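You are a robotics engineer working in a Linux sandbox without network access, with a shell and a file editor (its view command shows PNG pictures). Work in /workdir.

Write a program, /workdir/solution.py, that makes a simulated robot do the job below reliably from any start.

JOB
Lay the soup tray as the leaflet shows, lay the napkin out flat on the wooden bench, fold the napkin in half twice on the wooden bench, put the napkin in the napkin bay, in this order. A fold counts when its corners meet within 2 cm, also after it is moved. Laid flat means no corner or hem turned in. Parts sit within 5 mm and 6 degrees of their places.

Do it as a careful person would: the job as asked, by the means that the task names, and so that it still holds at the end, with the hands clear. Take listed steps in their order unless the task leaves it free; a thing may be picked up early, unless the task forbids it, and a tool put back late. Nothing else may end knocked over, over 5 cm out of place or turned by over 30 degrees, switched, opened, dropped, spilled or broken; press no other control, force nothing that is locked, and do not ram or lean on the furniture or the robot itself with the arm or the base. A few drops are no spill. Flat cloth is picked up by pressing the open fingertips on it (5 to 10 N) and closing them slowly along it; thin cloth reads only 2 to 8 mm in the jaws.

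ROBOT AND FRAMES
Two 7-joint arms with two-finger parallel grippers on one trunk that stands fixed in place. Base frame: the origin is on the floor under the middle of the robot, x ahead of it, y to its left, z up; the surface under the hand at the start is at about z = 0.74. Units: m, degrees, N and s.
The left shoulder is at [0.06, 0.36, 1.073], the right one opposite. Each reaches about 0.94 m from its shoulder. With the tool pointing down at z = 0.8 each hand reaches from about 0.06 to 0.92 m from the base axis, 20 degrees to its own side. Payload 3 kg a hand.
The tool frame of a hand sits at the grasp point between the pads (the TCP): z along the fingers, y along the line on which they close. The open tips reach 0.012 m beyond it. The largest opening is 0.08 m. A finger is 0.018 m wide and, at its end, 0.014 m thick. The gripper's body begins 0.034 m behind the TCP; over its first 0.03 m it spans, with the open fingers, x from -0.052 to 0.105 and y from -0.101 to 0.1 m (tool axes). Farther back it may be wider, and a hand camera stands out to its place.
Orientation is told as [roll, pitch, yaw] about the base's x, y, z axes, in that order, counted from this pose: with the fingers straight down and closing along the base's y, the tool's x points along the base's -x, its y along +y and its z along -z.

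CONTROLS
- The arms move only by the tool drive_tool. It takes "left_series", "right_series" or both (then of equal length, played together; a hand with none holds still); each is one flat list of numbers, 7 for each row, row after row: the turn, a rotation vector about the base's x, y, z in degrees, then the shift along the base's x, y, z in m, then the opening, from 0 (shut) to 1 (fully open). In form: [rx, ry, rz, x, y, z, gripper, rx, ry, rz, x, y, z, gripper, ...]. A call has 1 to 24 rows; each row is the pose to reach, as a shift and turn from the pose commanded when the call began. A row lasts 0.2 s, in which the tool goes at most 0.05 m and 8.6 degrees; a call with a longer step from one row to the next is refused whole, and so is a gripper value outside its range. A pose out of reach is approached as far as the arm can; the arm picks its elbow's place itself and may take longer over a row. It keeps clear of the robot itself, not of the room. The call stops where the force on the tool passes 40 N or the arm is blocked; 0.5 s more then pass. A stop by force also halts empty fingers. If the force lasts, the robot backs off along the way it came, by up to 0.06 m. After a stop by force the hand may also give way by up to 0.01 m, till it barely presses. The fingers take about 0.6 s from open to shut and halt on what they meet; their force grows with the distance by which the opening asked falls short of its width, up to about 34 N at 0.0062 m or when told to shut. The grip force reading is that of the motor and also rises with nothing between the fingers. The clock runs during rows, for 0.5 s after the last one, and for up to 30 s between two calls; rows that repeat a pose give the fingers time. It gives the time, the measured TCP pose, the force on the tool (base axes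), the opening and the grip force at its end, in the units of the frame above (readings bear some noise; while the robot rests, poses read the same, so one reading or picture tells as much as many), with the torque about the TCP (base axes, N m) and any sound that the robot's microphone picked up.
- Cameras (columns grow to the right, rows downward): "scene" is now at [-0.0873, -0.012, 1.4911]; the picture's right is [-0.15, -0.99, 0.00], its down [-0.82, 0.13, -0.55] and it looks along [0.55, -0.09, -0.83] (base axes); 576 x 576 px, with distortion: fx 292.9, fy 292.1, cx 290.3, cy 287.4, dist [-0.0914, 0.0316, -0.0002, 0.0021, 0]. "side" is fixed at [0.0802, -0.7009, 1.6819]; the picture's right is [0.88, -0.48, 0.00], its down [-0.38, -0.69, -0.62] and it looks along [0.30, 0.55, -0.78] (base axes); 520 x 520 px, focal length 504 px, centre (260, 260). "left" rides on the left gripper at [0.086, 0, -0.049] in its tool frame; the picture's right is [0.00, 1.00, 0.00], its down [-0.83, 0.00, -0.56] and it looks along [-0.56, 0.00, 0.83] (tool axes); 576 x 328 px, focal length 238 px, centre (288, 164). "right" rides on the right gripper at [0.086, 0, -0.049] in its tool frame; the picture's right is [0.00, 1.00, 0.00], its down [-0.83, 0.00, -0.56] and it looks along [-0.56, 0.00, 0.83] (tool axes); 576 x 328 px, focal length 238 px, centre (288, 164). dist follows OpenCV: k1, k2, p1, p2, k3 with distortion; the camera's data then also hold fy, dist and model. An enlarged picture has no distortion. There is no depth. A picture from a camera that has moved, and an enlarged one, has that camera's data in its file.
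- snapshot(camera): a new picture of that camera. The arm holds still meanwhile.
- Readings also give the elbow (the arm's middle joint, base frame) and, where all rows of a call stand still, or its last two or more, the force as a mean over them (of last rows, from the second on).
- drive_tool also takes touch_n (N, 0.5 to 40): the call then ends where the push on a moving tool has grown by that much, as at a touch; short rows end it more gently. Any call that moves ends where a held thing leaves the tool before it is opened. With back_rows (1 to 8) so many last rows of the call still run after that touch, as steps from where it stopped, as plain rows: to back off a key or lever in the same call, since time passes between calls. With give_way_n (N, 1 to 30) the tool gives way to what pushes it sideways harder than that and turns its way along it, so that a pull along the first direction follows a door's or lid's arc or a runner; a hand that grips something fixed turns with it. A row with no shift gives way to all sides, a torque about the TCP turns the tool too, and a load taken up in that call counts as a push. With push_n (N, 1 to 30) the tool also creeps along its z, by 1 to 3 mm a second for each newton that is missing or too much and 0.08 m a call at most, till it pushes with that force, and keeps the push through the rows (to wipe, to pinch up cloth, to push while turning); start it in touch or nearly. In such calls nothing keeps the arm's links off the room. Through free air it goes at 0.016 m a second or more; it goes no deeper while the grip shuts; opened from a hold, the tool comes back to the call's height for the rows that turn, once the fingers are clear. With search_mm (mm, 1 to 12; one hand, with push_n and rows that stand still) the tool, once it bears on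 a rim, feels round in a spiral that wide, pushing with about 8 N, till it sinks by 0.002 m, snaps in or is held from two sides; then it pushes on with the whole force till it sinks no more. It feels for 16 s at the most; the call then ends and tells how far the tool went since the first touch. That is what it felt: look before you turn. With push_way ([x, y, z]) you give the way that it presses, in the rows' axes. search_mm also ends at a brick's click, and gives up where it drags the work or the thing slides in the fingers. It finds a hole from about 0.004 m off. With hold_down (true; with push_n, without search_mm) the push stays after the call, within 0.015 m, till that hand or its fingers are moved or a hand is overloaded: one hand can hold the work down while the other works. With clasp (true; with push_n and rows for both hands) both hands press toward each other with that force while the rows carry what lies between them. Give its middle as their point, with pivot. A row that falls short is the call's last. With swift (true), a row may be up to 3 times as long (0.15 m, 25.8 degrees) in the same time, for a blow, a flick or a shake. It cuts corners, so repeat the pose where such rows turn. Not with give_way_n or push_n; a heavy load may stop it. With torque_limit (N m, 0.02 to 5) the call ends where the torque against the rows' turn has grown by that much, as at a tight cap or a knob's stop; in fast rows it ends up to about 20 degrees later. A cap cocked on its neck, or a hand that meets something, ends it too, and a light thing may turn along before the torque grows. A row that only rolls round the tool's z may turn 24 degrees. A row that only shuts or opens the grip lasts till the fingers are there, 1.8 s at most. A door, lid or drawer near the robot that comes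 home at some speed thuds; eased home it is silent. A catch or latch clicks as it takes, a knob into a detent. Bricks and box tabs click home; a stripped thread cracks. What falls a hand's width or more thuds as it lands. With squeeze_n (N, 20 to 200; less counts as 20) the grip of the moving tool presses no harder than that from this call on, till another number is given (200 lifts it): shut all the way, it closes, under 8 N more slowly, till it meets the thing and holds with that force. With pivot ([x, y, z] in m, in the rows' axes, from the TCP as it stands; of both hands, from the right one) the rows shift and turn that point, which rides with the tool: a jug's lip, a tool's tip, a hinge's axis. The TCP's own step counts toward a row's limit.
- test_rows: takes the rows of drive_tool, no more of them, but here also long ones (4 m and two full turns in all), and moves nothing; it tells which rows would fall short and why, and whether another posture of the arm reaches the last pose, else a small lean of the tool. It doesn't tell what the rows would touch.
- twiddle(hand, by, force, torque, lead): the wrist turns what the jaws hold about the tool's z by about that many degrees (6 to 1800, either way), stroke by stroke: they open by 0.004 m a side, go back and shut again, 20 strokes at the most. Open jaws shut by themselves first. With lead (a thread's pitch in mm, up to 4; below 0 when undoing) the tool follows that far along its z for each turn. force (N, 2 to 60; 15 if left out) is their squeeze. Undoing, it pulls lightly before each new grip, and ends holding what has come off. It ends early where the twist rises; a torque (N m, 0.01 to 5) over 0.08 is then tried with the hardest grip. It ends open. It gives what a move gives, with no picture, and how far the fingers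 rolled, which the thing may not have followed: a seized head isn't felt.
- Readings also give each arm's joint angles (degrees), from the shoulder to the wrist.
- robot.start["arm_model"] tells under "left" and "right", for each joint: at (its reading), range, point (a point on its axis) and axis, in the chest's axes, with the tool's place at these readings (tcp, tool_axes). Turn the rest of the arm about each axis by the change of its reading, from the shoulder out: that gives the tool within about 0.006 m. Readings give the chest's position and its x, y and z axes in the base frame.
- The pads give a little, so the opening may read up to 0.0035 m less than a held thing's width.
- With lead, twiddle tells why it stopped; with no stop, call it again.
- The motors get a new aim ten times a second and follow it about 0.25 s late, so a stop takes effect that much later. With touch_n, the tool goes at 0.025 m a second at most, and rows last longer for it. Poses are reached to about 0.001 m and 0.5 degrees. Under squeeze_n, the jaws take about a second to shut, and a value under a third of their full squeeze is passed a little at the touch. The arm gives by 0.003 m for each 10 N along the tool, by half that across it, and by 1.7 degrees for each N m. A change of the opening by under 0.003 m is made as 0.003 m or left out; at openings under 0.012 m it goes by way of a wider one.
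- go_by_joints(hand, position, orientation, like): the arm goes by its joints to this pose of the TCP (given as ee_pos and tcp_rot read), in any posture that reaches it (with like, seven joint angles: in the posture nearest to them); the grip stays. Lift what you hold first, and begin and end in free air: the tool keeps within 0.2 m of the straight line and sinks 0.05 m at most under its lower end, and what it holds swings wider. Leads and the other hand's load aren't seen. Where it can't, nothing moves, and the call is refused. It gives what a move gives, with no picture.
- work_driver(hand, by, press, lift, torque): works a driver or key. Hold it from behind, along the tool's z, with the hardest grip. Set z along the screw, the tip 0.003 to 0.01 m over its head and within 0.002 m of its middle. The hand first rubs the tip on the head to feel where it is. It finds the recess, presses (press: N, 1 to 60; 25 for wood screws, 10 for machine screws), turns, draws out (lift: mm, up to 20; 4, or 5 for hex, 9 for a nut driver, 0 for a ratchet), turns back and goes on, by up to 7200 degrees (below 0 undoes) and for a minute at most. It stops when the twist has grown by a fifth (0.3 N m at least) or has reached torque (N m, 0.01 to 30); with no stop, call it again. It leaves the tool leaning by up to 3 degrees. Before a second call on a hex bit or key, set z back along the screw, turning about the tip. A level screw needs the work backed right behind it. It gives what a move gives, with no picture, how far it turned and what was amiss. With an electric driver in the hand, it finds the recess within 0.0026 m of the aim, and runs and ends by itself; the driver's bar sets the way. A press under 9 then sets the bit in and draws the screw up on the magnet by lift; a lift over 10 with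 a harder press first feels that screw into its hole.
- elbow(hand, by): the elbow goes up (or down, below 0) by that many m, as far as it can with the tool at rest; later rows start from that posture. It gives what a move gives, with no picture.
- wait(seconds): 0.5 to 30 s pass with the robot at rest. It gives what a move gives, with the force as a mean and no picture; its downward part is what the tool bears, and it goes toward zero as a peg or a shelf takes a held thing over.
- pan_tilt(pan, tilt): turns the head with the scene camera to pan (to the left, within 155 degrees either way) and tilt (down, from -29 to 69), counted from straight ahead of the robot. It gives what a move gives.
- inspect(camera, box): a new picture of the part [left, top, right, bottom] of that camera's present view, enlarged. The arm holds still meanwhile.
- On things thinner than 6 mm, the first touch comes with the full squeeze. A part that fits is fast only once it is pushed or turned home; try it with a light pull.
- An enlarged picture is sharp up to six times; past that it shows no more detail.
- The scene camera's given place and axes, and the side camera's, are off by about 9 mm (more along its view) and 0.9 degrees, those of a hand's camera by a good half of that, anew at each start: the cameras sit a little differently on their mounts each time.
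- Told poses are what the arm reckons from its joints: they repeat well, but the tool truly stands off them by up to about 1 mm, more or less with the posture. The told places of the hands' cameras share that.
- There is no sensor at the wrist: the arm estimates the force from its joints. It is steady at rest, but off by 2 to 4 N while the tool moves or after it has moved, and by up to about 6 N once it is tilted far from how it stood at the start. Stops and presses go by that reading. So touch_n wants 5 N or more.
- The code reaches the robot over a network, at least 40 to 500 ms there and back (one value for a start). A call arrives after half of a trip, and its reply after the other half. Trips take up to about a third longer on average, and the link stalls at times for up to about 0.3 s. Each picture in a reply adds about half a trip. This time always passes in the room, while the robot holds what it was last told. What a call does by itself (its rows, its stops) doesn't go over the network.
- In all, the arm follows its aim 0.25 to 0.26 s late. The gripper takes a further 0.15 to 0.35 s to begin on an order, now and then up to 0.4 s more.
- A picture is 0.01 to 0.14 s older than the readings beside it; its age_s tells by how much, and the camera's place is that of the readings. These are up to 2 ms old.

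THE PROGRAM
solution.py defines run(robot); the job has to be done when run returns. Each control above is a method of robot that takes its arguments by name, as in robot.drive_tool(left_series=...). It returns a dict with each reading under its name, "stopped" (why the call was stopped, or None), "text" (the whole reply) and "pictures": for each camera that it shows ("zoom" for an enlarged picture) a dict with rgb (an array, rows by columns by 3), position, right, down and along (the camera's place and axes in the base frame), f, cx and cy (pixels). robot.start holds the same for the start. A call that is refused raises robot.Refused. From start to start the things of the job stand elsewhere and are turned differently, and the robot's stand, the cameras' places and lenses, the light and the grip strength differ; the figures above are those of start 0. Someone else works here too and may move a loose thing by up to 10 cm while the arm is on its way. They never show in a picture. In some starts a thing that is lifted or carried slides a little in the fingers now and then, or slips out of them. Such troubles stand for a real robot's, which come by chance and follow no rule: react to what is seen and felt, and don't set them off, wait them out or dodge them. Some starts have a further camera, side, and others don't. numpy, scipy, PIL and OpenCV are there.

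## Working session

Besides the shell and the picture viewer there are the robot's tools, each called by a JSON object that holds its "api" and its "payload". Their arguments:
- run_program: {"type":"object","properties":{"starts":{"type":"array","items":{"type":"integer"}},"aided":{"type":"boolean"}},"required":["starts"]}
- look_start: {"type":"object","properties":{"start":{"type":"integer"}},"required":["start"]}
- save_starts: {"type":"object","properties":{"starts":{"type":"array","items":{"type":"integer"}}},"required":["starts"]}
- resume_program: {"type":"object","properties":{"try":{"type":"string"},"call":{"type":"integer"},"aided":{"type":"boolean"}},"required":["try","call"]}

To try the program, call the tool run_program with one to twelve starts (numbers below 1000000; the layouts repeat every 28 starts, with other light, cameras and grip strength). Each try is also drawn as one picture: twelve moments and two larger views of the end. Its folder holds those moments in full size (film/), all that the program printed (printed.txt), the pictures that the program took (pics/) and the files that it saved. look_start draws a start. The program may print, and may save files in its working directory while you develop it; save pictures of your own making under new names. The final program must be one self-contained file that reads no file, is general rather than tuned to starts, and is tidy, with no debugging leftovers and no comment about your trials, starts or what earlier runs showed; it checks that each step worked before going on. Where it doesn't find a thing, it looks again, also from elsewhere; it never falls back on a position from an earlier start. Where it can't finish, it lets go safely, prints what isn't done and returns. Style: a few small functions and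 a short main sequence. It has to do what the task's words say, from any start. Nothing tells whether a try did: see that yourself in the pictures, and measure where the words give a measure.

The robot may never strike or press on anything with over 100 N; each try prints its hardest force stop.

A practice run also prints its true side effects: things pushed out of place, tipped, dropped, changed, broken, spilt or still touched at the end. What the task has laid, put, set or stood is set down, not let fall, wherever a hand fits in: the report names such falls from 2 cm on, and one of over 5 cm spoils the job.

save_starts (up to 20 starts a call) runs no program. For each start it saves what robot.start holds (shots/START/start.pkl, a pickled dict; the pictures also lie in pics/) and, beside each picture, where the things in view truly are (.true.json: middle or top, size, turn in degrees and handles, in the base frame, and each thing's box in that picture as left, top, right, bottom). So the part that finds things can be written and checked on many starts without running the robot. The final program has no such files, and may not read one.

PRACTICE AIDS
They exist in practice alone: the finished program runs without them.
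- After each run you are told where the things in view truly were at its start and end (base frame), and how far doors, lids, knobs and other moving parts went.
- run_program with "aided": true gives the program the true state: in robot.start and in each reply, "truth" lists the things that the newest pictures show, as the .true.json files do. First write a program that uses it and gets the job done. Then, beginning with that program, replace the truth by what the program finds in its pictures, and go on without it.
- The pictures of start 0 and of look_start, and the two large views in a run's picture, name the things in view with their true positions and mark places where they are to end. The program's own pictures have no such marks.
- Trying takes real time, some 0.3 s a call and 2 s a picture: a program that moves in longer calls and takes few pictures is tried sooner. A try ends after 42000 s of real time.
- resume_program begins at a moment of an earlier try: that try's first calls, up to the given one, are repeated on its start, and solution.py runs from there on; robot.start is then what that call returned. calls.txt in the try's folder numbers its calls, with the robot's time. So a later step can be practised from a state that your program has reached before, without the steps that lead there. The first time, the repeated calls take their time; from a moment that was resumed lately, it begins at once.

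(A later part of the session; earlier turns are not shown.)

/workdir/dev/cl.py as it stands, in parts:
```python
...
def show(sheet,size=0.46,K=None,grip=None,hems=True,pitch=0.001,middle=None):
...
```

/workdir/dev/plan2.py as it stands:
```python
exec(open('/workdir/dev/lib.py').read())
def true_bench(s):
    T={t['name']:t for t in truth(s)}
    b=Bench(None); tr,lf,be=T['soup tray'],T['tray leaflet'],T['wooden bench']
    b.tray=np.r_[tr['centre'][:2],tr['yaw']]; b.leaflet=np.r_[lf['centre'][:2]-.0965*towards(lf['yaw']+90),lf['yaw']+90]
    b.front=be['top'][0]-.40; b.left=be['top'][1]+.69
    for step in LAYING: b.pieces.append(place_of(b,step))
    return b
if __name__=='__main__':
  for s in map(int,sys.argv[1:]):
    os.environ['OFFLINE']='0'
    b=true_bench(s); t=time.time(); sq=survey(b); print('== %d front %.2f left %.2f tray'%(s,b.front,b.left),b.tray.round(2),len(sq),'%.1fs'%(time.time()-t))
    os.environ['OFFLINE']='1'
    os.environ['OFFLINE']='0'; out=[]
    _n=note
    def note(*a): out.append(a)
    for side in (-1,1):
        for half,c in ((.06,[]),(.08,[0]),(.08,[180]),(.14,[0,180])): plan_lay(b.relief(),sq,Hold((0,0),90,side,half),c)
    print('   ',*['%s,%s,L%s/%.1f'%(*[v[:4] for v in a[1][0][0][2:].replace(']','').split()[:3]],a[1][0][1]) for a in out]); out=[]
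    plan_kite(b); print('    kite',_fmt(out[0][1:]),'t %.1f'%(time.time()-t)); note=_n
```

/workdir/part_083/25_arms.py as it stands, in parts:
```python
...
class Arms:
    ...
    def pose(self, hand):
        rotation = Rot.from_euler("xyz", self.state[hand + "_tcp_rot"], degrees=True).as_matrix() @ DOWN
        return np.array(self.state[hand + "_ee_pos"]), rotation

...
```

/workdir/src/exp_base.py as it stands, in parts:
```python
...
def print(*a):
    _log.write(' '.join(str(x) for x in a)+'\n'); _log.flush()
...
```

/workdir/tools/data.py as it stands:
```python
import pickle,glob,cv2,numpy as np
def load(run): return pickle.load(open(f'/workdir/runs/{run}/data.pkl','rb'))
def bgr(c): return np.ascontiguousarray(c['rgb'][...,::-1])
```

```bash
cd /workdir && cat > tools/show.sh <<'E'
#!/bin/bash
# show.sh RUN_startS viewA viewB [width]
awk -v a="  view $2 " -v b="  view $3 " 'index($0,a)==1{f=1} f{print} index($0,b)==1{exit}' /workdir/runs/$1/log.txt | sed 's/; the commanded pose[a-z ,'"'"']*//; s/ err [0-9.]* / /g; s/r=[0-9]* *//' | cut -c1-${4:-190}
E
chmod +x tools/show.sh; tools/show.sh 083_start22 113 115 | grep -v -E "push_n|repose"; echo; tools/show.sh 083_start12 89 90 | grep -v -E "repose"; sed -n 1,30p part/30_tray.py
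```

```text
  view 113 left [137.4 -31 -115.9 93.7 -14.3 104.2 26.7]
 sheet v113 share 0.458 whole 1 [0.4954 0.262] NAP open 0.45 top 0.776 d [238, 187, 226, 107, 331, 148] K [[340, 186, 741], [578, 197, 741], [607, 381, 751], [435, 235, 741]]
choice 0.1331 (([0.4572 0.1461] 2.11 -1 0.07638) (180) 1.259) 1
ends ((([0.6416 0.2242] 100 -1 0.07638) 0.4652))
  go t=1240.9 (l [0.5748 0.1989 0.9331] [-6.5 -11.9 -152.1] [-1.2 1.5 -0.1] 0.0463 0)
  go t=1242.4 (l [0.5757 0.1883 0.9098] [-0.1 -9.8 -178.2] [-1.1 0.9 -0.8] 0.0463 0.1)
  go t=1250.2 (r [0.337 0.1799 0.9105] [-0.1 -10.1 2.2] [0.5 0.8 0.6] 0.0459 0)
  go t=1254.5 (l [0.5258 0.1863 0.798] [0 -10.3 -177.9] [-1.2 1.2 0.1] 0.0463 0.1) (r [0.386 0.1814 0.7985] [0.4 -10.2 2.1] [-0.3 0.3 0.7] 0.0459 0)
  go t=1255.6 (l [0.5249 0.1868 0.7659] [0 -10.3 -177.8] [-1.5 0.2 -0.7] 0.0463 0) (r [0.3855 0.1815 0.7655] [-0.2 -10.2 2.2] [-0.4 -0.1 0.5] 0.0459 0)
  go t=1263.2 (l [0.523 0.2049 0.7544] [0.3 -9.7 -178.1] [-0.6 1.1 8] 0.0026 16.6) (r [0.3885 0.2009 0.7556] [0.1 -10.3 1.8] [0.6 -2.7 8.2] 0.0081 4.2)
  go t=1264.7 (l [0.5227 0.205 0.7543] [0.3 -9.8 -178.1] [-0.7 0.4 3.6] 0.0026 17.2) (r [0.3883 0.2008 0.7558] [0.1 -10.3 1.8] [0.9 -1.4 4.6] 0.0077 2.6)
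  go t=1267.1 (r [0.3885 0.2005 0.7568] [0 -10.3 1.9] [0.2 0.1 -0.2] 0.0141 0.1)
  go t=1269.4 (r [0.3887 0.2005 0.757] [0.1 -10.3 1.9] [1.2 -0.8 2.8] 0.002 25.4)
WEAK (right) (25.4)
  pinched (0.0026 0.002) NAP open 0.39 top 0.777 d [233, 175, 218, 99, 310, 142] K [[346, 222, 751], [579, 213, 741], [610, 385, 751], [441, 248, 741]]
  go t=1275.2 (l [0.2734 0.2307 1.03] [-9 -2.5 -78.8] [-1.7 -1.4 -0.8] 0.0025 16.9) (r [0.2983 0.0942 1.028] [-0.1 -9.6 99.8] [-0.2 1.7 -0.4] 0.002 24.6)
  go t=1276.1 (l [0.2736 0.2307 1.03] [-9 -2.5 -78.8] [-1.8 -1.6 -0.7] 0.0025 16.9) (r [0.2982 0.0942 1.028] [-0.2 -9.6 99.8] [-0.2 1.7 -0.4] 0.002 25.3)
  hang (0.0025 0.002) NAP open 0.12 top 1.051 d [231, 154, 99, 259, 289, 205] K [[285, 47, 1023], [292, 270, 963], [242, 247, 819], [279, 160, 790]]
  go t=1277.9 stopped in row 4 (left hand): the force on the tool changed by as much as was asked{'touch_n': 5} (l [0.273 0.2321 1.03] [-9 -1.9 -78.9] [-1.5 -2.7 -1.1] 0.0025 16.7) (r [0.297
taut 0.07638 0.001964 True
  go t=1281.3 (l [0.5288 0.2713 0.804] [-0.1 -11.4 -80.1] [-0.6 2.7 -0.2] 0.0025 17) (r [0.5517 0.143 0.8038] [-0.1 -11.5 100.1] [-0.9 -0.4 0.7] 0.002 24.8)
  go t=1284.0 (l [0.5746 0.2778 0.7606] [-5.1 -11.4 -78.8] [-1.7 0.5 0.3] 0.0025 16.1) (r [0.5974 0.1505 0.7599] [5 -11.8 99.4] [-0.3 0 0.7] 0.002 25)
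  opened (0.078 0.0771) NAP open 0.50 top 0.778 d [207, 209, 151, 212, 303, 242] K [[629, 108, 741], [586, 310, 743], [379, 280, 741], [419, 135, 749]]
  OFF (((-39 11 3)) ((-32 -30 1)))
  go t=1297.2 (l [0.5782 0.2795 0.9223] [-0.9 -11.8 -80] [-1.2 1.5 -0.6] 0.0785 0.1) (r [0.601 0.1497 0.8588] [0.9 -11.4 99.9] [0.2 0 -1.5] 0.0779 0.1)
  go t=1300.3 (r [0.38 -0.1797 1.03] [-0.2 -0.3 60] [0.2 0.6 0.4] 0.0779 0.2)
  go t=1303.7 (l [0.5788 0.1981 1.071] [0.4 34 0.4] [-1.3 1.1 -1.1] 0.0785 0.1)
  view 114 left [3.8 21.7 12.4 87.8 4.7 103.7 16.8]
 sheet v114 share 0.500 whole 1 [0.5096 0.2256] NAP open 0.49 top 0.780 d [206, 208, 152, 199, 295, 240] K [[617, 105, 743], [585, 308, 744], [379, 280, 741], [420, 134, 749]]
choice 0.24 (([0.5105 0.1319] 4.953 -1 0.08414) (180) 0.6709) 1
ends ((([0.6402 0.2318] 100 -1 0.08414) 0.5032))
  go t=1311.0 (l [0.6305 0.1824 0.9285] [-4 -10 -155.5] [-3 1.1 0.2] 0.0465 0.1)
  go t=1312.3 (l [0.6358 0.1806 0.9105] [-0.4 -8.1 -175.4] [-2.3 0.9 0.9] 0.0465 0.1)
  go t=1316.5 (r [0.3787 0.1587 0.9096] [0.1 -7.6 4.8] [-0.7 0.5 0.5] 0.0459 0)
  go t=1319.9 (l [0.5854 0.1764 0.7984] [-0.1 -7.8 -174.7] [-1.4 1.5 -0.5] 0.0465 0) (r [0.4287 0.1632 0.7974] [0.1 -7.9 5.3] [-0.4 0.9 0.5] 0.0459 0.2)
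  go t=1321.0 (l [0.5853 0.1766 0.7651] [0.2 -7.7 -175.2] [-1.8 0.5 0.6] 0.0465 0) (r [0.4283 0.1632 0.7658] [-0.1 -7.7 4.8] [0.5 0.5 0] 0.0459 0)
  go t=1329.2 (l [0.5831 0.1945 0.7551] [0.3 -7.3 -175.1] [-1.5 -0.4 8.4] 0.0077 24.3) (r [0.4302 0.1824 0.7546] [0.2 -7.6 4.7] [1 -2.4 8.1] 0.0087 2.7)
  go t=1330.7 (l [0.5831 0.1947 0.7553] [0.3 -7.4 -175.1] [-1.4 0.3 4.5] 0.0075 24) (r [0.4293 0.1821 0.7547] [0.3 -7.6 4.7] [0.4 -1.3 4.5] 0.0022 14.6)
  pinched (0.0075 0.0022) NAP open 0.43 top 0.781 d [176, 205, 118, 205, 276, 222] K [[611, 131, 749], [582, 305, 744], [379, 280, 741], [409, 166, 743]]
  go t=1336.7 (l [0.2707 0.2479 1.029] [-9.7 -0.5 -79.6] [-1 0.3 0] 0.0021 10.3) (r [0.2995 0.0911 1.03] [-0.4 -7.7 99.8] [-0.9 0.4 0.1] 0.0022 14.3)
  go t=1337.6 (l [0.2706 0.2478 1.029] [-9.7 -0.5 -79.2] [-1.2 0.4 -0.2] 0.0021 10) (r [0.2992 0.0912 1.03] [-0.5 -7.7 99.8] [-0.7 0.6 0] 0.0022 14.2)
  hang (0.0021 0.0022) NAP open 0.16 top 1.031 d [149, 233, 249, 148, 253, 265] K [[265, 213, 967], [294, 283, 839], [263, 65, 762], [312, 78, 1006]]
  go t=1343.4 {'touch_n': 5} (l [0.2662 0.2814 1.03] [-10.4 6 -80.6] [-1.1 0.4 -0.4] 0.0021 10.4) (r [0.306 0.0567 1.029] [0.2 -0.4 100.1] [0.3 0.5 -0.8] 0.0022 14.4)
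taut 0.08414 0.03532 False
  go t=1347.5 (l [0.5181 0.3244 0.8028] [0.1 0.4 -80.2] [-3.1 1.6 0.4] 0.0021 10.3) (r [0.5577 0.103 0.8022] [0 0.3 100.1] [0 -0.3 0.4] 0.0022 14.2)
  go t=1351.0 (l [0.5652 0.3341 0.76] [-4.9 -0.3 -79.8] [-1 0.6 2.3] 0.0022 10.7) (r [0.6046 0.1105 0.759] [5 0.1 100.1] [0.6 -0.4 0.4] 0.0022 14.3)
  opened (0.0771 0.0776) NAP open 0.74 top 0.783 d [213, 259, 234, 237, 340, 323] K [[630, 319, 783], [424, 350, 741], [376, 96, 748], [610, 86, 747]]
  OFF (((5 -36 43)) ((-55 -14 7)))
  go t=1364.2 (l [0.5682 0.3346 0.9221] [-0.7 -0.4 -80] [-2.6 1.5 -1.2] 0.0778 0) (r [0.6078 0.1109 0.8599] [0.8 -0.3 99.7] [0.2 0.2 0] 0.078 0.1)
  go t=1367.2 (r [0.3794 -0.1804 1.03] [0 0.3 60.4] [-0.1 0.1 -0.6] 0.078 0)
  go t=1370.6 (l [0.579 0.2067 1.071] [0 34.1 0.3] [-1.1 0.1 -0.8] 0.0778 0)
  view 115 left [-18.8 25.6 39.6 88.4 -3.5 103.7 23]

  view 89 left [16.4 29.9 -19.3 75.6 7.8 108.5 -2.8]
 sheet v89 share 1.003 whole 1 [0.5679 0.3315] NAP open 0.98 top 0.762 d [290, 288, 292, 292, 426, 395] K [[780, 352, 745], [586, 136, 741], [356, 310, 744], [549, 529, 762]]
flat? 1.003 [0.3023 0.3001 0.2967 0.3] [0.0117 0.0028 0.0009 0.0039] 0.9993 0 0.002983
choice 0.4299 (([0.4494 0.4228] 51.87 1 0.1351) (0 180) 0.08017) 4
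stroke [0.5876 0.1164] 0.01169 (left) 0
  go t=801.7 (l [0.5827 0.1664 0.9101] [-0.3 0.2 5.6] [-0.5 -0.1 0.7] 0.0144 0.1)
  go t=804.4 (l [0.5821 0.1671 0.772] [-0.3 -0.3 6.1] [-0.6 -0.5 0.7] 0.0144 0)
  go t=806.0 {'push_n': 7} (l [0.5827 0.1668 0.7588] [-0.3 -0.3 6.1] [-0.4 -0.5 1.2] 0.0144 0.1)
  go t=807.2 {'push_n': 9} (l [0.5828 0.1662 0.7535] [-0.3 -0.3 6.1] [-0.4 -0.3 3.9] 0.0144 0)
  go t=808.4 {'push_n': 9} (l [0.583 0.1661 0.7534] [-0.3 -0.3 6.1] [-1.9 0.3 8.6] 0.0144 0.1)
  go t=811.4 {'push_n': 9} (l [0.5872 0.1379 0.7535] [-0.3 -0.4 6.3] [-1.1 7.5 11.1] 0.0778 0.1)
  go t=813.0 (l [0.5854 0.1356 0.9261] [-0.4 -0.4 6.2] [0.4 -0.5 -1.7] 0.0785 0)
  go t=815.2 (l [0.6414 0.3306 1.072] [-0.3 31.8 -0.3] [-1.9 0.2 -0.8] 0.0785 0.1)
  view 90 left [8.7 28.8 -8.5 75.8 4.4 107.4 0]


# ---------------------------------------------------------------- the tray

FLOOR = BENCH + 0.006
RING_HEIGHT = 0.0043
RINGS = {"dish 1": (-0.120, 0.100, 0.0213), "dish 2": (-0.045, 0.100, 0.0213), "dish 3": (0.030, 0.100, 0.0213),
         "shaker": (0.118, 0.110, 0.0183), "coaster": (0.105, 0.028, 0.0303), "stand": (0.100, -0.082, 0.0465)}
WALLS = [(-0.165, -0.15, -0.1587, 0.15, 0.016), (0.1587, -0.15, 0.165, 0.15, 0.016),
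         (-0.165, -0.15, 0.165, -0.1437, 0.016), (-0.165, 0.1437, 0.165, 0.15, 0.016),
         (0.034, -0.15, 0.040, 0.055, 0.013), (-0.165, 0.049, 0.040, 0.055, 0.013)]
BAY = np.array([-0.0625, -0.0475])


def tray_edges():
    """Rows of x, y, the normal out of the dark wood, and its height, in the tray's frame."""
    rows = []
    for (x, y, radius), a in itertools.product(RINGS.values(), range(0, 360, 12)):
        n = towards(a)
        rows += [[*([x, y] + radius * n), *-n, RING_HEIGHT], [*([x, y] + (radius + 0.0042) * n), *n, RING_HEIGHT]]
    for (x0, y0, x1, y1, height), s in itertools.product(WALLS, np.linspace(0.08, 0.92, 24)):
        x, y = x0 + s * (x1 - x0), y0 + s * (y1 - y0)
        rows += [[x0, y, -1, 0, height], [x1, y, 1, 0, height]] if x1 - x0 < y1 - y0 else \
                [[x, y0, 0, -1, height], [x, y1, 0, 1, height]]
    return np.array(rows)


TRAY_EDGES = tray_edges()
```

```bash
cd /workdir && python tools/seq.py 083 | cut -c1-1900 | grep -E "^start(5|11|13|21|0) "
```

```text
start0 v74:0.35 1H v75:0.39 2H(sc0.12 L52 s-1 w133 c0 v76:0.40 2H(sc0.05 L101 s-1 w118 c0 v77:0.39 2H(sc0.08 L22 s-1 w119 c0 v78:0.43 2H(sc0.09 L90 s-1 w156 c0 v79:0.62 2H(sc0.11 L99 s1 w206 c1 v80:0.88 2H(sc0.44 L53 s-1 w276 c2 v83:0.99 2H(sc0.41 L51 s1 w263 c2 v86:0.97 2H(sc0.44 L54 s-1 w282 c2 v89:1.01 **S0 t=875 [300,296,293,306,424,421] v90:0.53 **S1 t=919 [33,285,12,305,305,286] v92:0.27 **S2 t=960 [30,23,12,6,11,31] v97:0.21 **S3 t=1015 [6,8,10,7,11,11] !the napkin did not come to lie w v100:0.20 1H v101:0.35 1H v102:0.25 1H v103:0.29 1H v104:0.33 1H v105:0.34 1H v106:0.32 1H v107:0.28 2H(sc0.05 L29 s1 w151 c0 v108:0.54 2H(sc0.24 L34 s-1 w144 c1 v109:0.57 2H(sc0.14 L-3 s-1 w192 c0 v110:0.87 2H(sc0.19 L75 s-1 w255 c1 v111:0.95 2H(sc0.42 L42 s1 w275 c2 v114:0.98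 **S0 t=1518 [294,291,294,283,422,398] v115:0.52 **S1 t=1563 [285,27,298,18,309,274] v117:0.27 **S2 t=1604 [36,30,14,17,15,27] v122:0.26 **S3 t=1658 [28,27,14,5,12,26]
start5 v64:0.34 1H !get v65:0.34 1H v66:0.31 1H v67:0.24 1H v68:0.28 2H(sc0.08 L49 s1 w119 c0 v69:0.33 2H(sc0.08 L56 s1 w183 c0 v70:0.54 2H(sc0.15 L10 s-1 w179 c1 v71:0.48 2H(sc0.08 L19 s1 w190 c0 v72:0.59 2H(sc0.10 L64 s-1 w123 c1 v73:0.51 2H(sc0.23 L8 s-1 w151 c1 v74:0.73 2H(sc0.08 L85 s-1 w152 c1 v75:0.69 2H(sc0.12 L17 s-1 w219 c0 v76:0.75 2H(sc0.11 L-7 s-1 w140 c1 v77:0.72 2H(sc0.09 L90 s-1 w145 c1 v78:0.70 1H v79:0.45 2H(sc0.24 L23 s-1 w150 c1 v80:0.62 2H(sc0.29 L12 s-1 w220 c1 v81:0.92 2H(sc0.10 L55 s-1 w246 c1 v82:0.98 2H(sc0.14 L57 s-1 w266 c1 v83:0.98 2H(sc0.16 L61 s1 w275 c2 v86:1.00 2H(sc0.44 L39 s-1 w278 c2 v88:0.99 2H(sc0.44 L38 s-1 w276 c2 !the napkin could not be drawn ou v95:0.00
start11 v62:0.37 1H v63:0.33 1H v64:0.39 1H v65:0.35 1H v66:0.34 1H v67:0.29 1H v68:0.34 1H v69:0.43 1H v70:0.37 1H v71:0.30 1H v72:0.28 1H v73:0.33 1H v74:0.36 1H v75:0.41 1H v76:0.37 2H(sc0.05 L43 s-1 w184 c1 v77:0.64 2H(sc0.04 L73 s1 w179 c0 v82:0.89 2H(sc0.32 L66 s-1 w255 c1 !the napkin could not be drawn ou v85:0.27 1H v86:0.29 1H v87:0.28 1H v88:0.36 1H v89:0.34 1H v90:0.26 1H v91:0.34 1H v92:0.30 1H v93:0.33 1H v94:0.26 1H v95:0.28 1H v96:0.33 1H v97:0.31 1H v98:0.26 1H v99:0.35 1H v100:0.28 1H v101:0.25 1H v102:0.23 1H v103:0.24 1H v104:0.30 1H v105:0.25 1H v106:0.28 1H v107:0.27 1H v108:0.18 1H v109:0.23 1H v110:0.38 1H v111:0.30
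start13 v102:0.34 1H v103:0.54 2H(sc0.36 L32 s1 w230 c2 v104:0.76 2H(sc0.05 L82 s1 w219 c1 v105:0.83 2H(sc0.16 L57 s-1 w217 c0 v106:0.88 2H(sc0.11 L80 s-1 w226 c1 v107:0.84 2H(sc0.10 L10 s-1 w202 c0 !down v109:0.83 1H v110:0.45 2H(sc0.04 L41 s1 w118 c0 v111:0.45 1H v112:0.34 2H(sc0.21 L75 s-1 w136 c1 !miss v113:0.34 2H(sc0.16 L75 s-1 w120 c1 v114:0.32 1H v115:0.36 2H(sc0.04 L53 s-1 w133 c1 !miss v116:0.36 1H v117:0.58 2H(sc0.24 L12 s-1 w154 c1 !the napkin could not be drawn ou v119:0.38 1H v120:0.41 2H(sc0.04 L47 s-1 w117 c0 v125:0.38 1H v126:0.35 2H(sc0.14 L57 s-1 w172 c0 v127:0.66 2H(sc0.16 L18 s1 w241 c1 v128:0.69 2H(sc0.24 L53 s-1 w218 c0 v129:0.93 2H(sc0.18 L80 s1 w232 c0 v130:0.94 2H(sc0.37 L81 s-1 w259 c2 v133:0.96 2H(sc0.18 L82 s-1 w261 c1 v134:0.90 2H(sc0.22 L81 s1 w275 c1 v135:0.93 2H(sc0.28 L66 s-1 w209 c1 v136:0.93
start21 v66:0.28 1H v67:0.44 1H v68:0.20 1H v69:0.28 2H(sc0.09 L41 s1 w133 c0 v70:0.34 1H v71:0.30 2H(sc0.23 L55 s-1 w187 c1 v72:0.48 2H(sc0.20 L0 s-1 w200 c0 v73:0.76 2H(sc0.29 L7 s-1 w252 c2 v76:0.95 2H(sc0.25 L73 s1 w240 c1 v77:0.82 2H(sc0.33 L69 s-1 w259 c1 v78:0.96 2H(sc0.43 L71 s1 w271 c2 v81:0.88 2H(sc0.42 L72 s-1 w281 c2 v84:0.95 2H(sc0.41 L61 s1 w266 c2 v87:0.88 2H(sc0.41 L74 s-1 w280 c2 v90:0.98 2H(sc0.41 L60 s1 w271 c2 v93:0.92 2H(sc0.41 L73 s-1 w279 c2 v96:0.99 **S0 t=1206 [303,301,290,298,425,418] v97:0.51 **S1 t=1265 [5,302,15,298,301,299] v99:0.26 **S2 t=1305 [24,24,15,20,14,10] v104:0.17 **S3 t=1366 [21,22,19,34,17,26] !the napkin did not come to lie w v109:0.17 1H v110:0.27 1H !miss v111:0.26 1H v112:0.31 1H v113:0.42 1H v114:0.29 1H v115:0.39 1H v116:0.38 2H(sc0.19 L77 s-1 w130 c1 v117:0.41 2H(sc0.16 L11 s-1 w187 c1 !down v118:0.73 2H(sc0.16 L58 s-1 w229 c0 v119:0.78 2H(sc0.12 L100 s-1 w227 c0 v120:0.87 2H(sc0.27 L8 s-1 w224 c2 v121:0.95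 2H(sc0.38 L11 s-1 w263 c2 v124:0.94
```

```bash
cd /workdir && sed -n 1,40p dev/plan3.py | cut -c1-240; sed -n 1,30p dev/lib.py | cut -c1-200; python - <<'E'
import json,glob
f=sorted(glob.glob('/workdir/shots/11/pics/*scene*.true.json'))[0]
for t in json.load(open(f)) if isinstance(json.load(open(f)),list) else json.load(open(f))['things']:
    print({k:v for k,v in t.items() if k in('name','centre','size','yaw','top')})
E
```

```text
import sys; A=sys.argv[1:]; sys.argv=sys.argv[:1]
exec(open('/workdir/dev/plan2.py').read())
for s in map(int,A):
    os.environ['OFFLINE']='0'; b=true_bench(s); sq=survey(b); out=[]; t=time.time()
    for side in (-1,1):
        e=plan_lay(b.relief(),sq,Hold((0,0),90,side,.14),[0,180]); c=e.middle-SIDE/2*towards(e.way)
        C=c+SIDE/2**.5*towards(e.way-45+np.arange(0,360,90)).T
        _n=note
        def note(*a): out.append(a)
        plan_fold(b,C,e); note=_n
        print(s,'lay',e,_fmt(out[-1][1:]),end=' | ')
    print('%.1fs'%(time.time()-t))
import sys,glob,time,pickle,os; sys.path.insert(0,'/workdir/tools')
os.environ.setdefault('OFFLINE','1')
from data import load,bgr
from mont import mont
from truth import truth
_src=''.join(open(f).read() for f in sorted(glob.glob('/workdir/part/*.py')))+open('/workdir/dev/hooks.py').read()
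open('/tmp/_all.py','w').write(_src)
exec(compile(_src,'/tmp/_all.py','exec'))
DEV=_D
def dots(im,uv,col=(0,255,0),r=10):
    for u in np.clip(uv,-100,2000): cv2.circle(im,(int((u[0]-.5)*16),int((u[1]-.5)*16)),r,col,-1,cv2.LINE_AA,4)
KIND=_KIND
def rundir(run): return sorted(glob.glob('/workdir/runs/%s*'%run),key=len)[0]
def getview(run,n):
    c=pickle.load(open('%s/view%03d.pkl'%(rundir(run),n),'rb')); c['rgb']=cv2.imdecode(c['rgb'],1)
    v=View(c,c['mount'],c['wood']); p,R=c['tcp']; DEV['truth']=c['truth']
    for f in fingers(c['width']): v.free&=~v.cover(f@R.T+p,7)
    return v
{'name': 'soup tray', 'centre': [0.439, 0.071, 0.751], 'size': [0.33, 0.3, 0.022], 'yaw': -75.0}
{'name': 'straw bowl stand', 'centre': [0.305, -0.295, 0.762], 'size': [0.091, 0.091, 0.024], 'yaw': -86.0}
{'name': 'clay soup bowl', 'centre': [0.296, -0.448, 0.781], 'size': [0.104, 0.104, 0.062], 'yaw': -156.0}
{'name': 'soup bowl lid', 'centre': [0.425, -0.371, 0.771], 'size': [0.104, 0.104, 0.042], 'yaw': -86.0}
{'name': 'sauce dish', 'centre': [0.566, -0.275, 0.767], 'size': [0.052, 0.052, 0.034], 'yaw': 21.0}
{'name': 'sauce dish', 'centre': [0.56, -0.415, 0.767], 'size': [0.052, 0.052, 0.034], 'yaw': -86.0}
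{'name': 'sauce dish', 'centre': [0.553, -0.487, 0.757], 'size': [0.052, 0.052, 0.034], 'yaw': 91.0}
{'name': 'cork coaster', 'centre': [0.409, -0.268, 0.757], 'size': [0.058, 0.058, 0.015], 'yaw': -86.0}
{'name': 'red clay tumbler', 'centre': [0.489, -0.255, 0.786], 'size': [0.056, 0.056, 0.072], 'yaw': 1.0}
{'name': 'salt shaker', 'centre': [0.648, -0.347, 0.769], 'size': [0.034, 0.034, 0.058], 'yaw': -42.0}
{'name': 'napkin', 'centre': [0.774, 0.465, 0.754]}
{'name': 'wooden bench', 'top': [0.63, 0.0, 0.74], 'size': [1.36, 0.78], 'yaw': -90.0}
{'name': 'napkin bay', 'top': [0.377, 0.119, 0.746], 'size': [0.19, 0.19], 'yaw': -75.0}
{'name': 'tray leaflet', 'centre': [0.778, 0.003, 0.873], 'size': [0.42, 0.193, 0.265], 'yaw': -88.0}
{'name': 'table ware board', 'centre': [0.421, -0.354, 0.745], 'size': [0.24, 0.33, 0.01], 'yaw': -86.0}
```

```bash
cd /workdir && cat dev/plan2.py | cut -c1-260; cat > dev/layouts.py <<'E'
import json,glob,cv2,numpy as np
S=260
im=np.full((4*330,7*340,3),255,np.uint8)
for s in range(28):
    T={}
    for f in sorted(glob.glob('/workdir/shots/%d/pics/*.true.json'%s)):
        J=json.load(open(f)); J=J if isinstance(J,list) else J['things']
        for t in J: T[t['name']]=t
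    ox,oy=(s%7)*340+170,(s//7)*330+315
    P=lambda p:(int(ox-p[1]*S*.9),int(oy-p[0]*S))
    def rect(c,size,yaw,col,th=1):
        a=np.radians(yaw); R=np.array([[np.cos(a),-np.sin(a)],[np.sin(a),np.cos(a)]])
        cv2.polylines(im,[np.int32([P(np.array(c[:2])+R@(np.array(size[:2])/2*k)) for k in ((1,1),(1,-1),(-1,-1),(-1,1))])],True,col,th); return R
    for n,col in (('wooden bench',(0,0,0)),('soup tray',(0,60,140)),('tray leaflet',(200,0,0)),('table ware board',(0,160,160)),('napkin bay',(0,0,255))):
        if n not in T: continue
        t=T[n]; c=t.get('centre',t.get('top')); R=rect(c,t['size'],t['yaw'],col)
        if n=='soup tray':
            for xy,r in (((.1,-.082),.052),((.105,.028),.028),((.118,.11),.017)): cv2.circle(im,P(np.array(c[:2])+R@xy),int(r*S),col,-1)
    cv2.circle(im,P(T['napkin']['centre']),12,(0,0,255),-1)
    for y in (.36,-.36): cv2.circle(im,P((.06,y)),5,(0,0,0),-1)
    cv2.ellipse(im,P((.06,-.36)),(int(.83*S*.9),int(.83*S)),0,180,290,(0,160,0),1)
    cv2.putText(im,str(s),(ox-160,oy-285),0,.7,(0,0,0),2)
cv2.imwrite('/workdir/view/a.png',im)
E
python dev/layouts.py
```

```text
exec(open('/workdir/dev/lib.py').read())
def true_bench(s):
    T={t['name']:t for t in truth(s)}
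    b=Bench(None); tr,lf,be=T['soup tray'],T['tray leaflet'],T['wooden bench']
    b.tray=np.r_[tr['centre'][:2],tr['yaw']]; b.leaflet=np.r_[lf['centre'][:2]-.0965*towards(lf['yaw']+90),lf['yaw']+90]
    b.front=be['top'][0]-.40; b.left=be['top'][1]+.69
    for step in LAYING: b.pieces.append(place_of(b,step))
    return b
if __name__=='__main__':
  for s in map(int,sys.argv[1:]):
    os.environ['OFFLINE']='0'
    b=true_bench(s); t=time.time(); sq=survey(b); print('== %d front %.2f left %.2f tray'%(s,b.front,b.left),b.tray.round(2),len(sq),'%.1fs'%(time.time()-t))
    os.environ['OFFLINE']='1'
    os.environ['OFFLINE']='0'; out=[]
    _n=note
    def note(*a): out.append(a)
    for side in (-1,1):
        for half,c in ((.06,[]),(.08,[0]),(.08,[180]),(.14,[0,180])): plan_lay(b.relief(),sq,Hold((0,0),90,side,half),c)
    print('   ',*['%s,%s,L%s/%.1f'%(*[v[:4] for v in a[1][0][0][2:].replace(']','').split()[:3]],a[1][0][1]) for a in out]); out=[]
    plan_kite(b); print('    kite',_fmt(out[0][1:]),'t %.1f'%(time.time()-t)); note=_n
```

View /workdir/view/a.png

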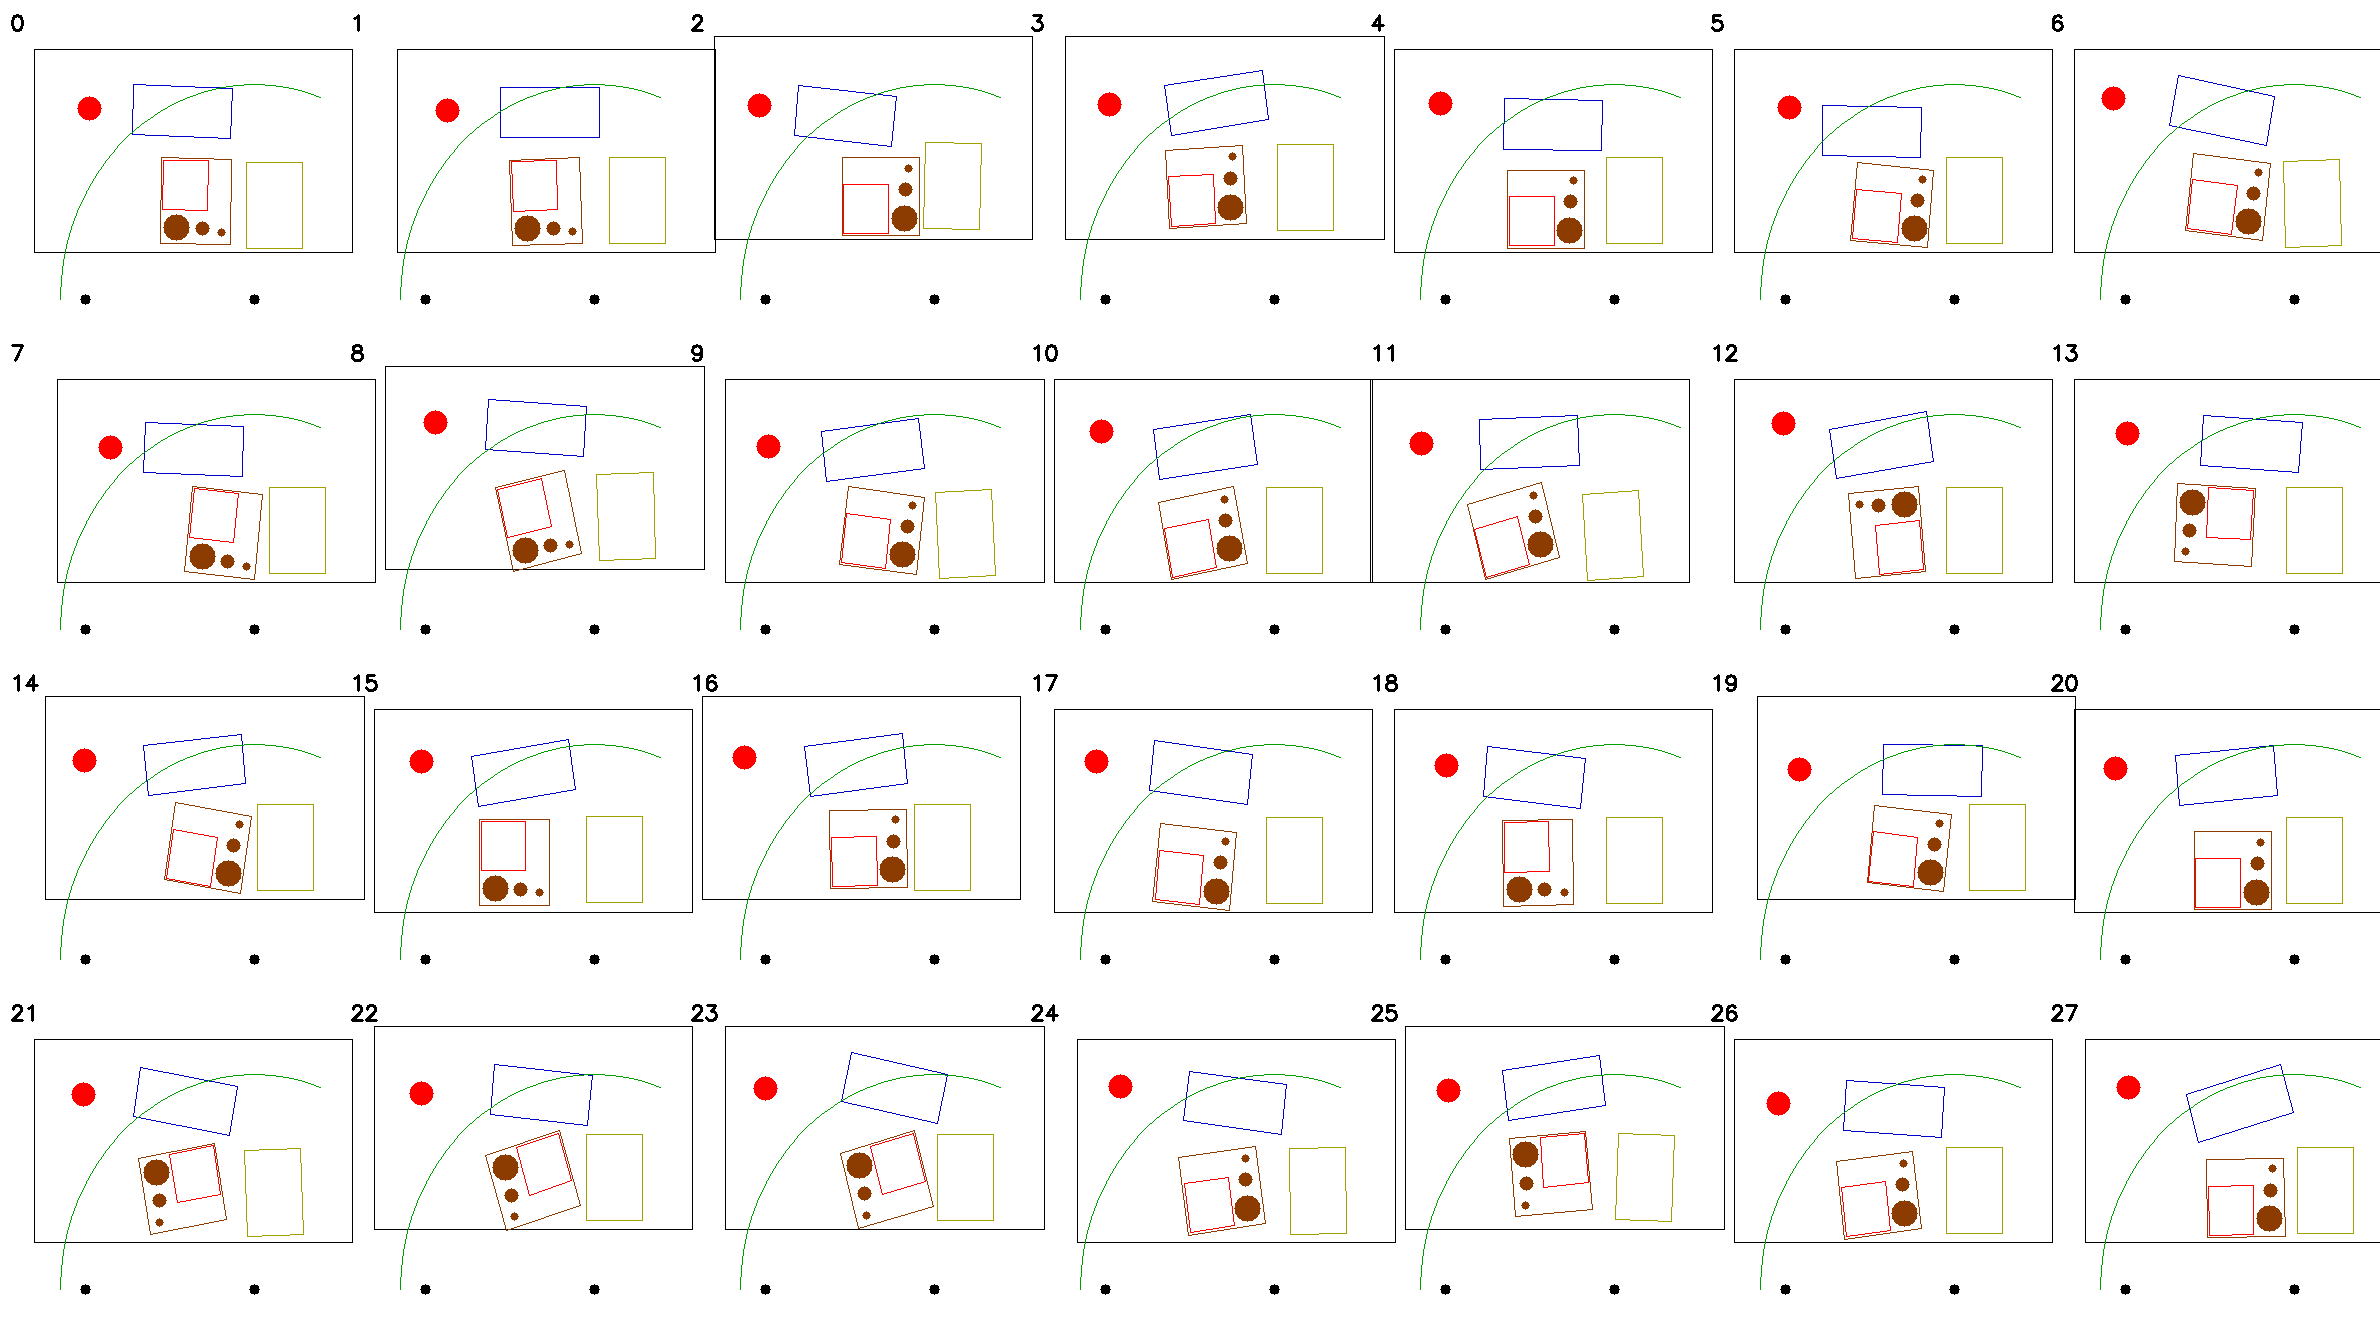

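```bash
cd /workdir && cat dev/top.py | cut -c1-220; grep -E "^kite|^by one|^choice" runs/083_start11/log.txt | head -34 | cut -c1-120 | paste - - ; python dev/top.py 330 0.6 083_start11:{63,64,65,66,67,68,69,70,71,72,73,74,75,76,77}
```

```text
"""top.py size span run:view ... : top views round the true corners' middle, with the true corners marked"""
import sys,re
_a=sys.argv; sys.argv=['x']
exec(open('/workdir/dev/lib.py').read())
size,span=int(_a[1]),float(_a[2]); ims=[]
for t in _a[3:]:
    run,n=t.split(':'); n=int(n)
    pic=pickle.load(open('/workdir/runs/%s/view%03d.pkl'%(run,n),'rb')); v=getview(run,n)
    K=np.array([x for x in pic['truth'] if x['name']=='napkin'][0]['own_corners']); mid=np.array([x for x in pic['truth'] if x['name']=='napkin'][0]['centre'][:2])
    px=span/size; c=mid-span/2
    im=ground(v,np.ascontiguousarray(v.picture['rgb']),BENCH+.002,c,(size,size),px)
    im=np.ascontiguousarray(im[::-1,::-1,::-1]).astype(np.uint8)
    for j,k in enumerate(K):
        q=size-1-((k[:2]-c)/px); cv2.circle(im,(int(q[1]),int(q[0])),3,[(0,255,255),(255,255,0),(255,0,255),(0,255,0)][j],1)
    cv2.putText(im,t.split('start')[1],(3,14),0,0.5,(0,255,255)); ims.append(im)
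n=max(1,1700//size)
while len(ims)%n and len(ims)>n: ims.append(np.zeros_like(ims[0]))
cv2.imwrite('/workdir/view/a.png',np.vstack([np.hstack(ims[i:i+n]) for i in range(0,len(ims),n)]))
kite ([0.5 0.6123] 70) 16.89	choice 0.035 None 2
by one -0.1876 ([0.8016 0.5764] 0.6)	choice 0.035 None 0
by one 10.47 ([0.4856 0.597] 4)	choice 0.035 None 0
by one 10.44 ([0.4939 0.5972] 4)	choice 0.035 None 0
by one 10.5 ([0.4963 0.6033] 4)	choice 0.035 None 0
by one 10.53 ([0.5155 0.6071] 4)	choice 0.035 None 0
by one 11.26 ([0.4774 0.572] 4)	choice 0.035 None 1
by one 8.589 ([0.5128 0.5365] 4)	choice 0.035 None 0
by one 6.002 ([0.515 0.4904] 4)	choice 0.035 None 2
by one 7.343 ([0.5077 0.498] 4)	choice 0.035 None 1
by one 7.666 ([0.5355 0.5295] 4)	choice 0.035 None 0
by one 10.86 ([0.4994 0.6009] 4)	choice 0.035 None 0
by one 10.74 ([0.5083 0.6208] 4)	choice 0.035 None 1
by one 1.831 ([0.5076 0.4455] 0)	choice 0.035 None 0
by one 8.151 ([0.5024 0.5176] 4)	choice 0.05236 (([0.4824 0.4283] 43.07 -1 0.09201) (180) 10.83) 1
choice 0.03723 (([0.4922 0.4564] 73.06 1 0.08977) () 10.95) 2	choice 0.3181 (([0.6816 0.339] 66.86 -1 0.1278) (0) 1.356) 3
choice 0.035 None 1	by one 7.912 ([0.3963 0.6477] 4)
```

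View /workdir/view/a.png

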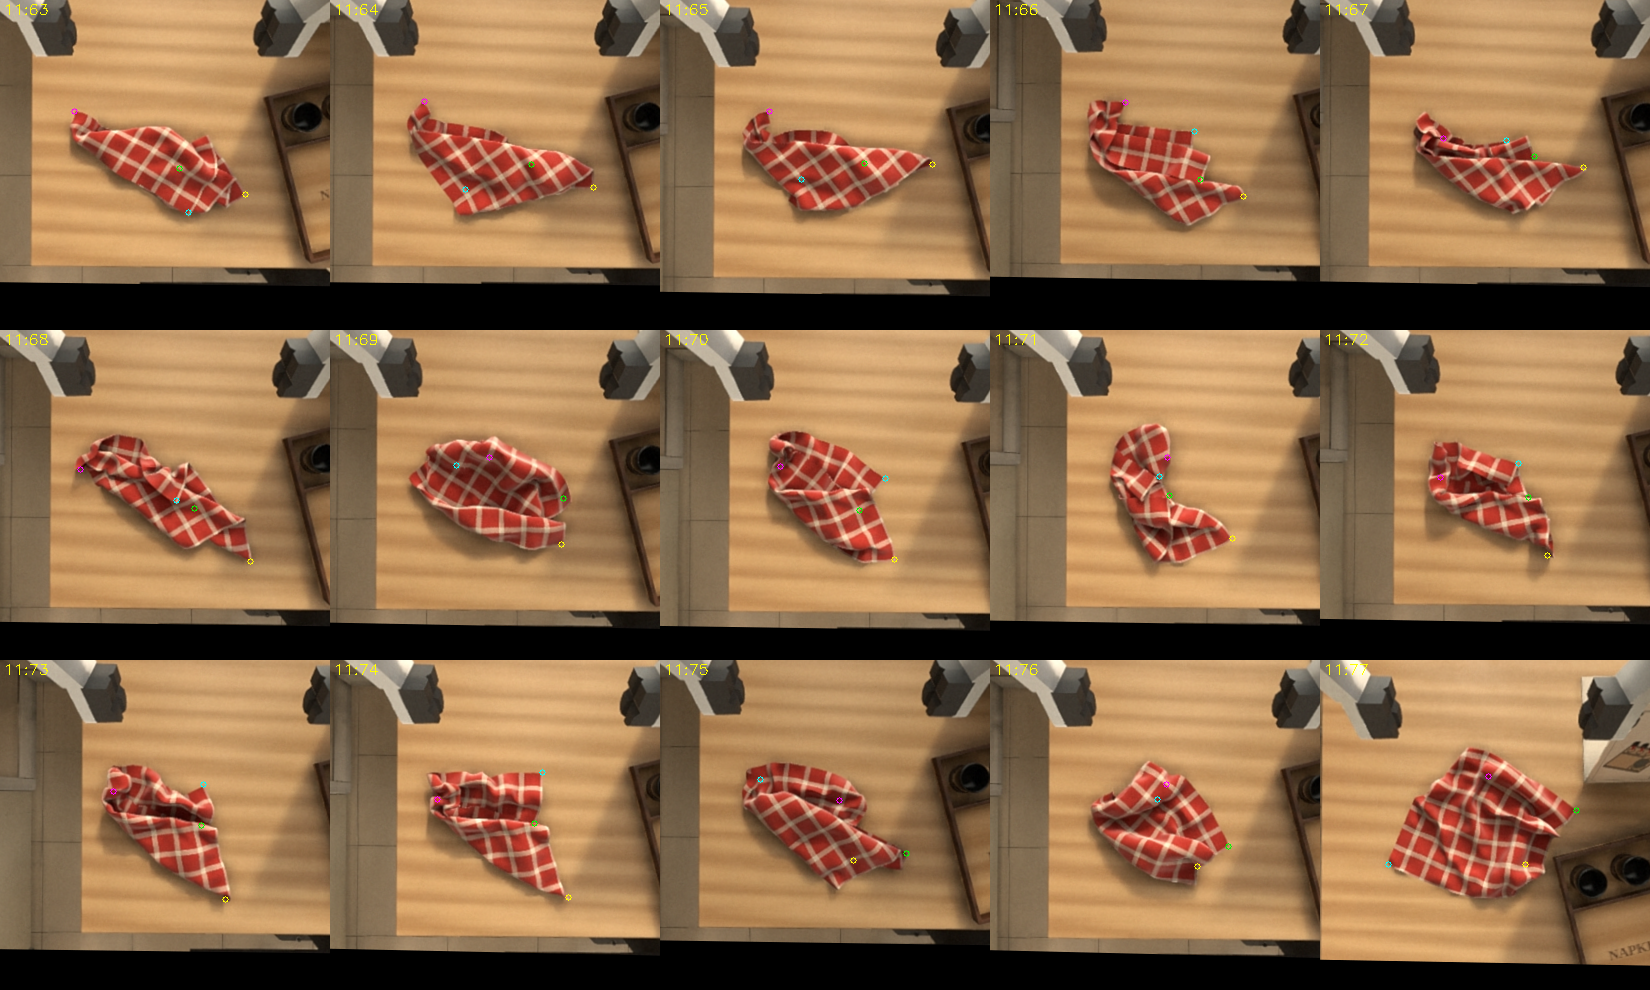

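```bash
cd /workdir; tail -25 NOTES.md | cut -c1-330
```

```text
(no output)
```

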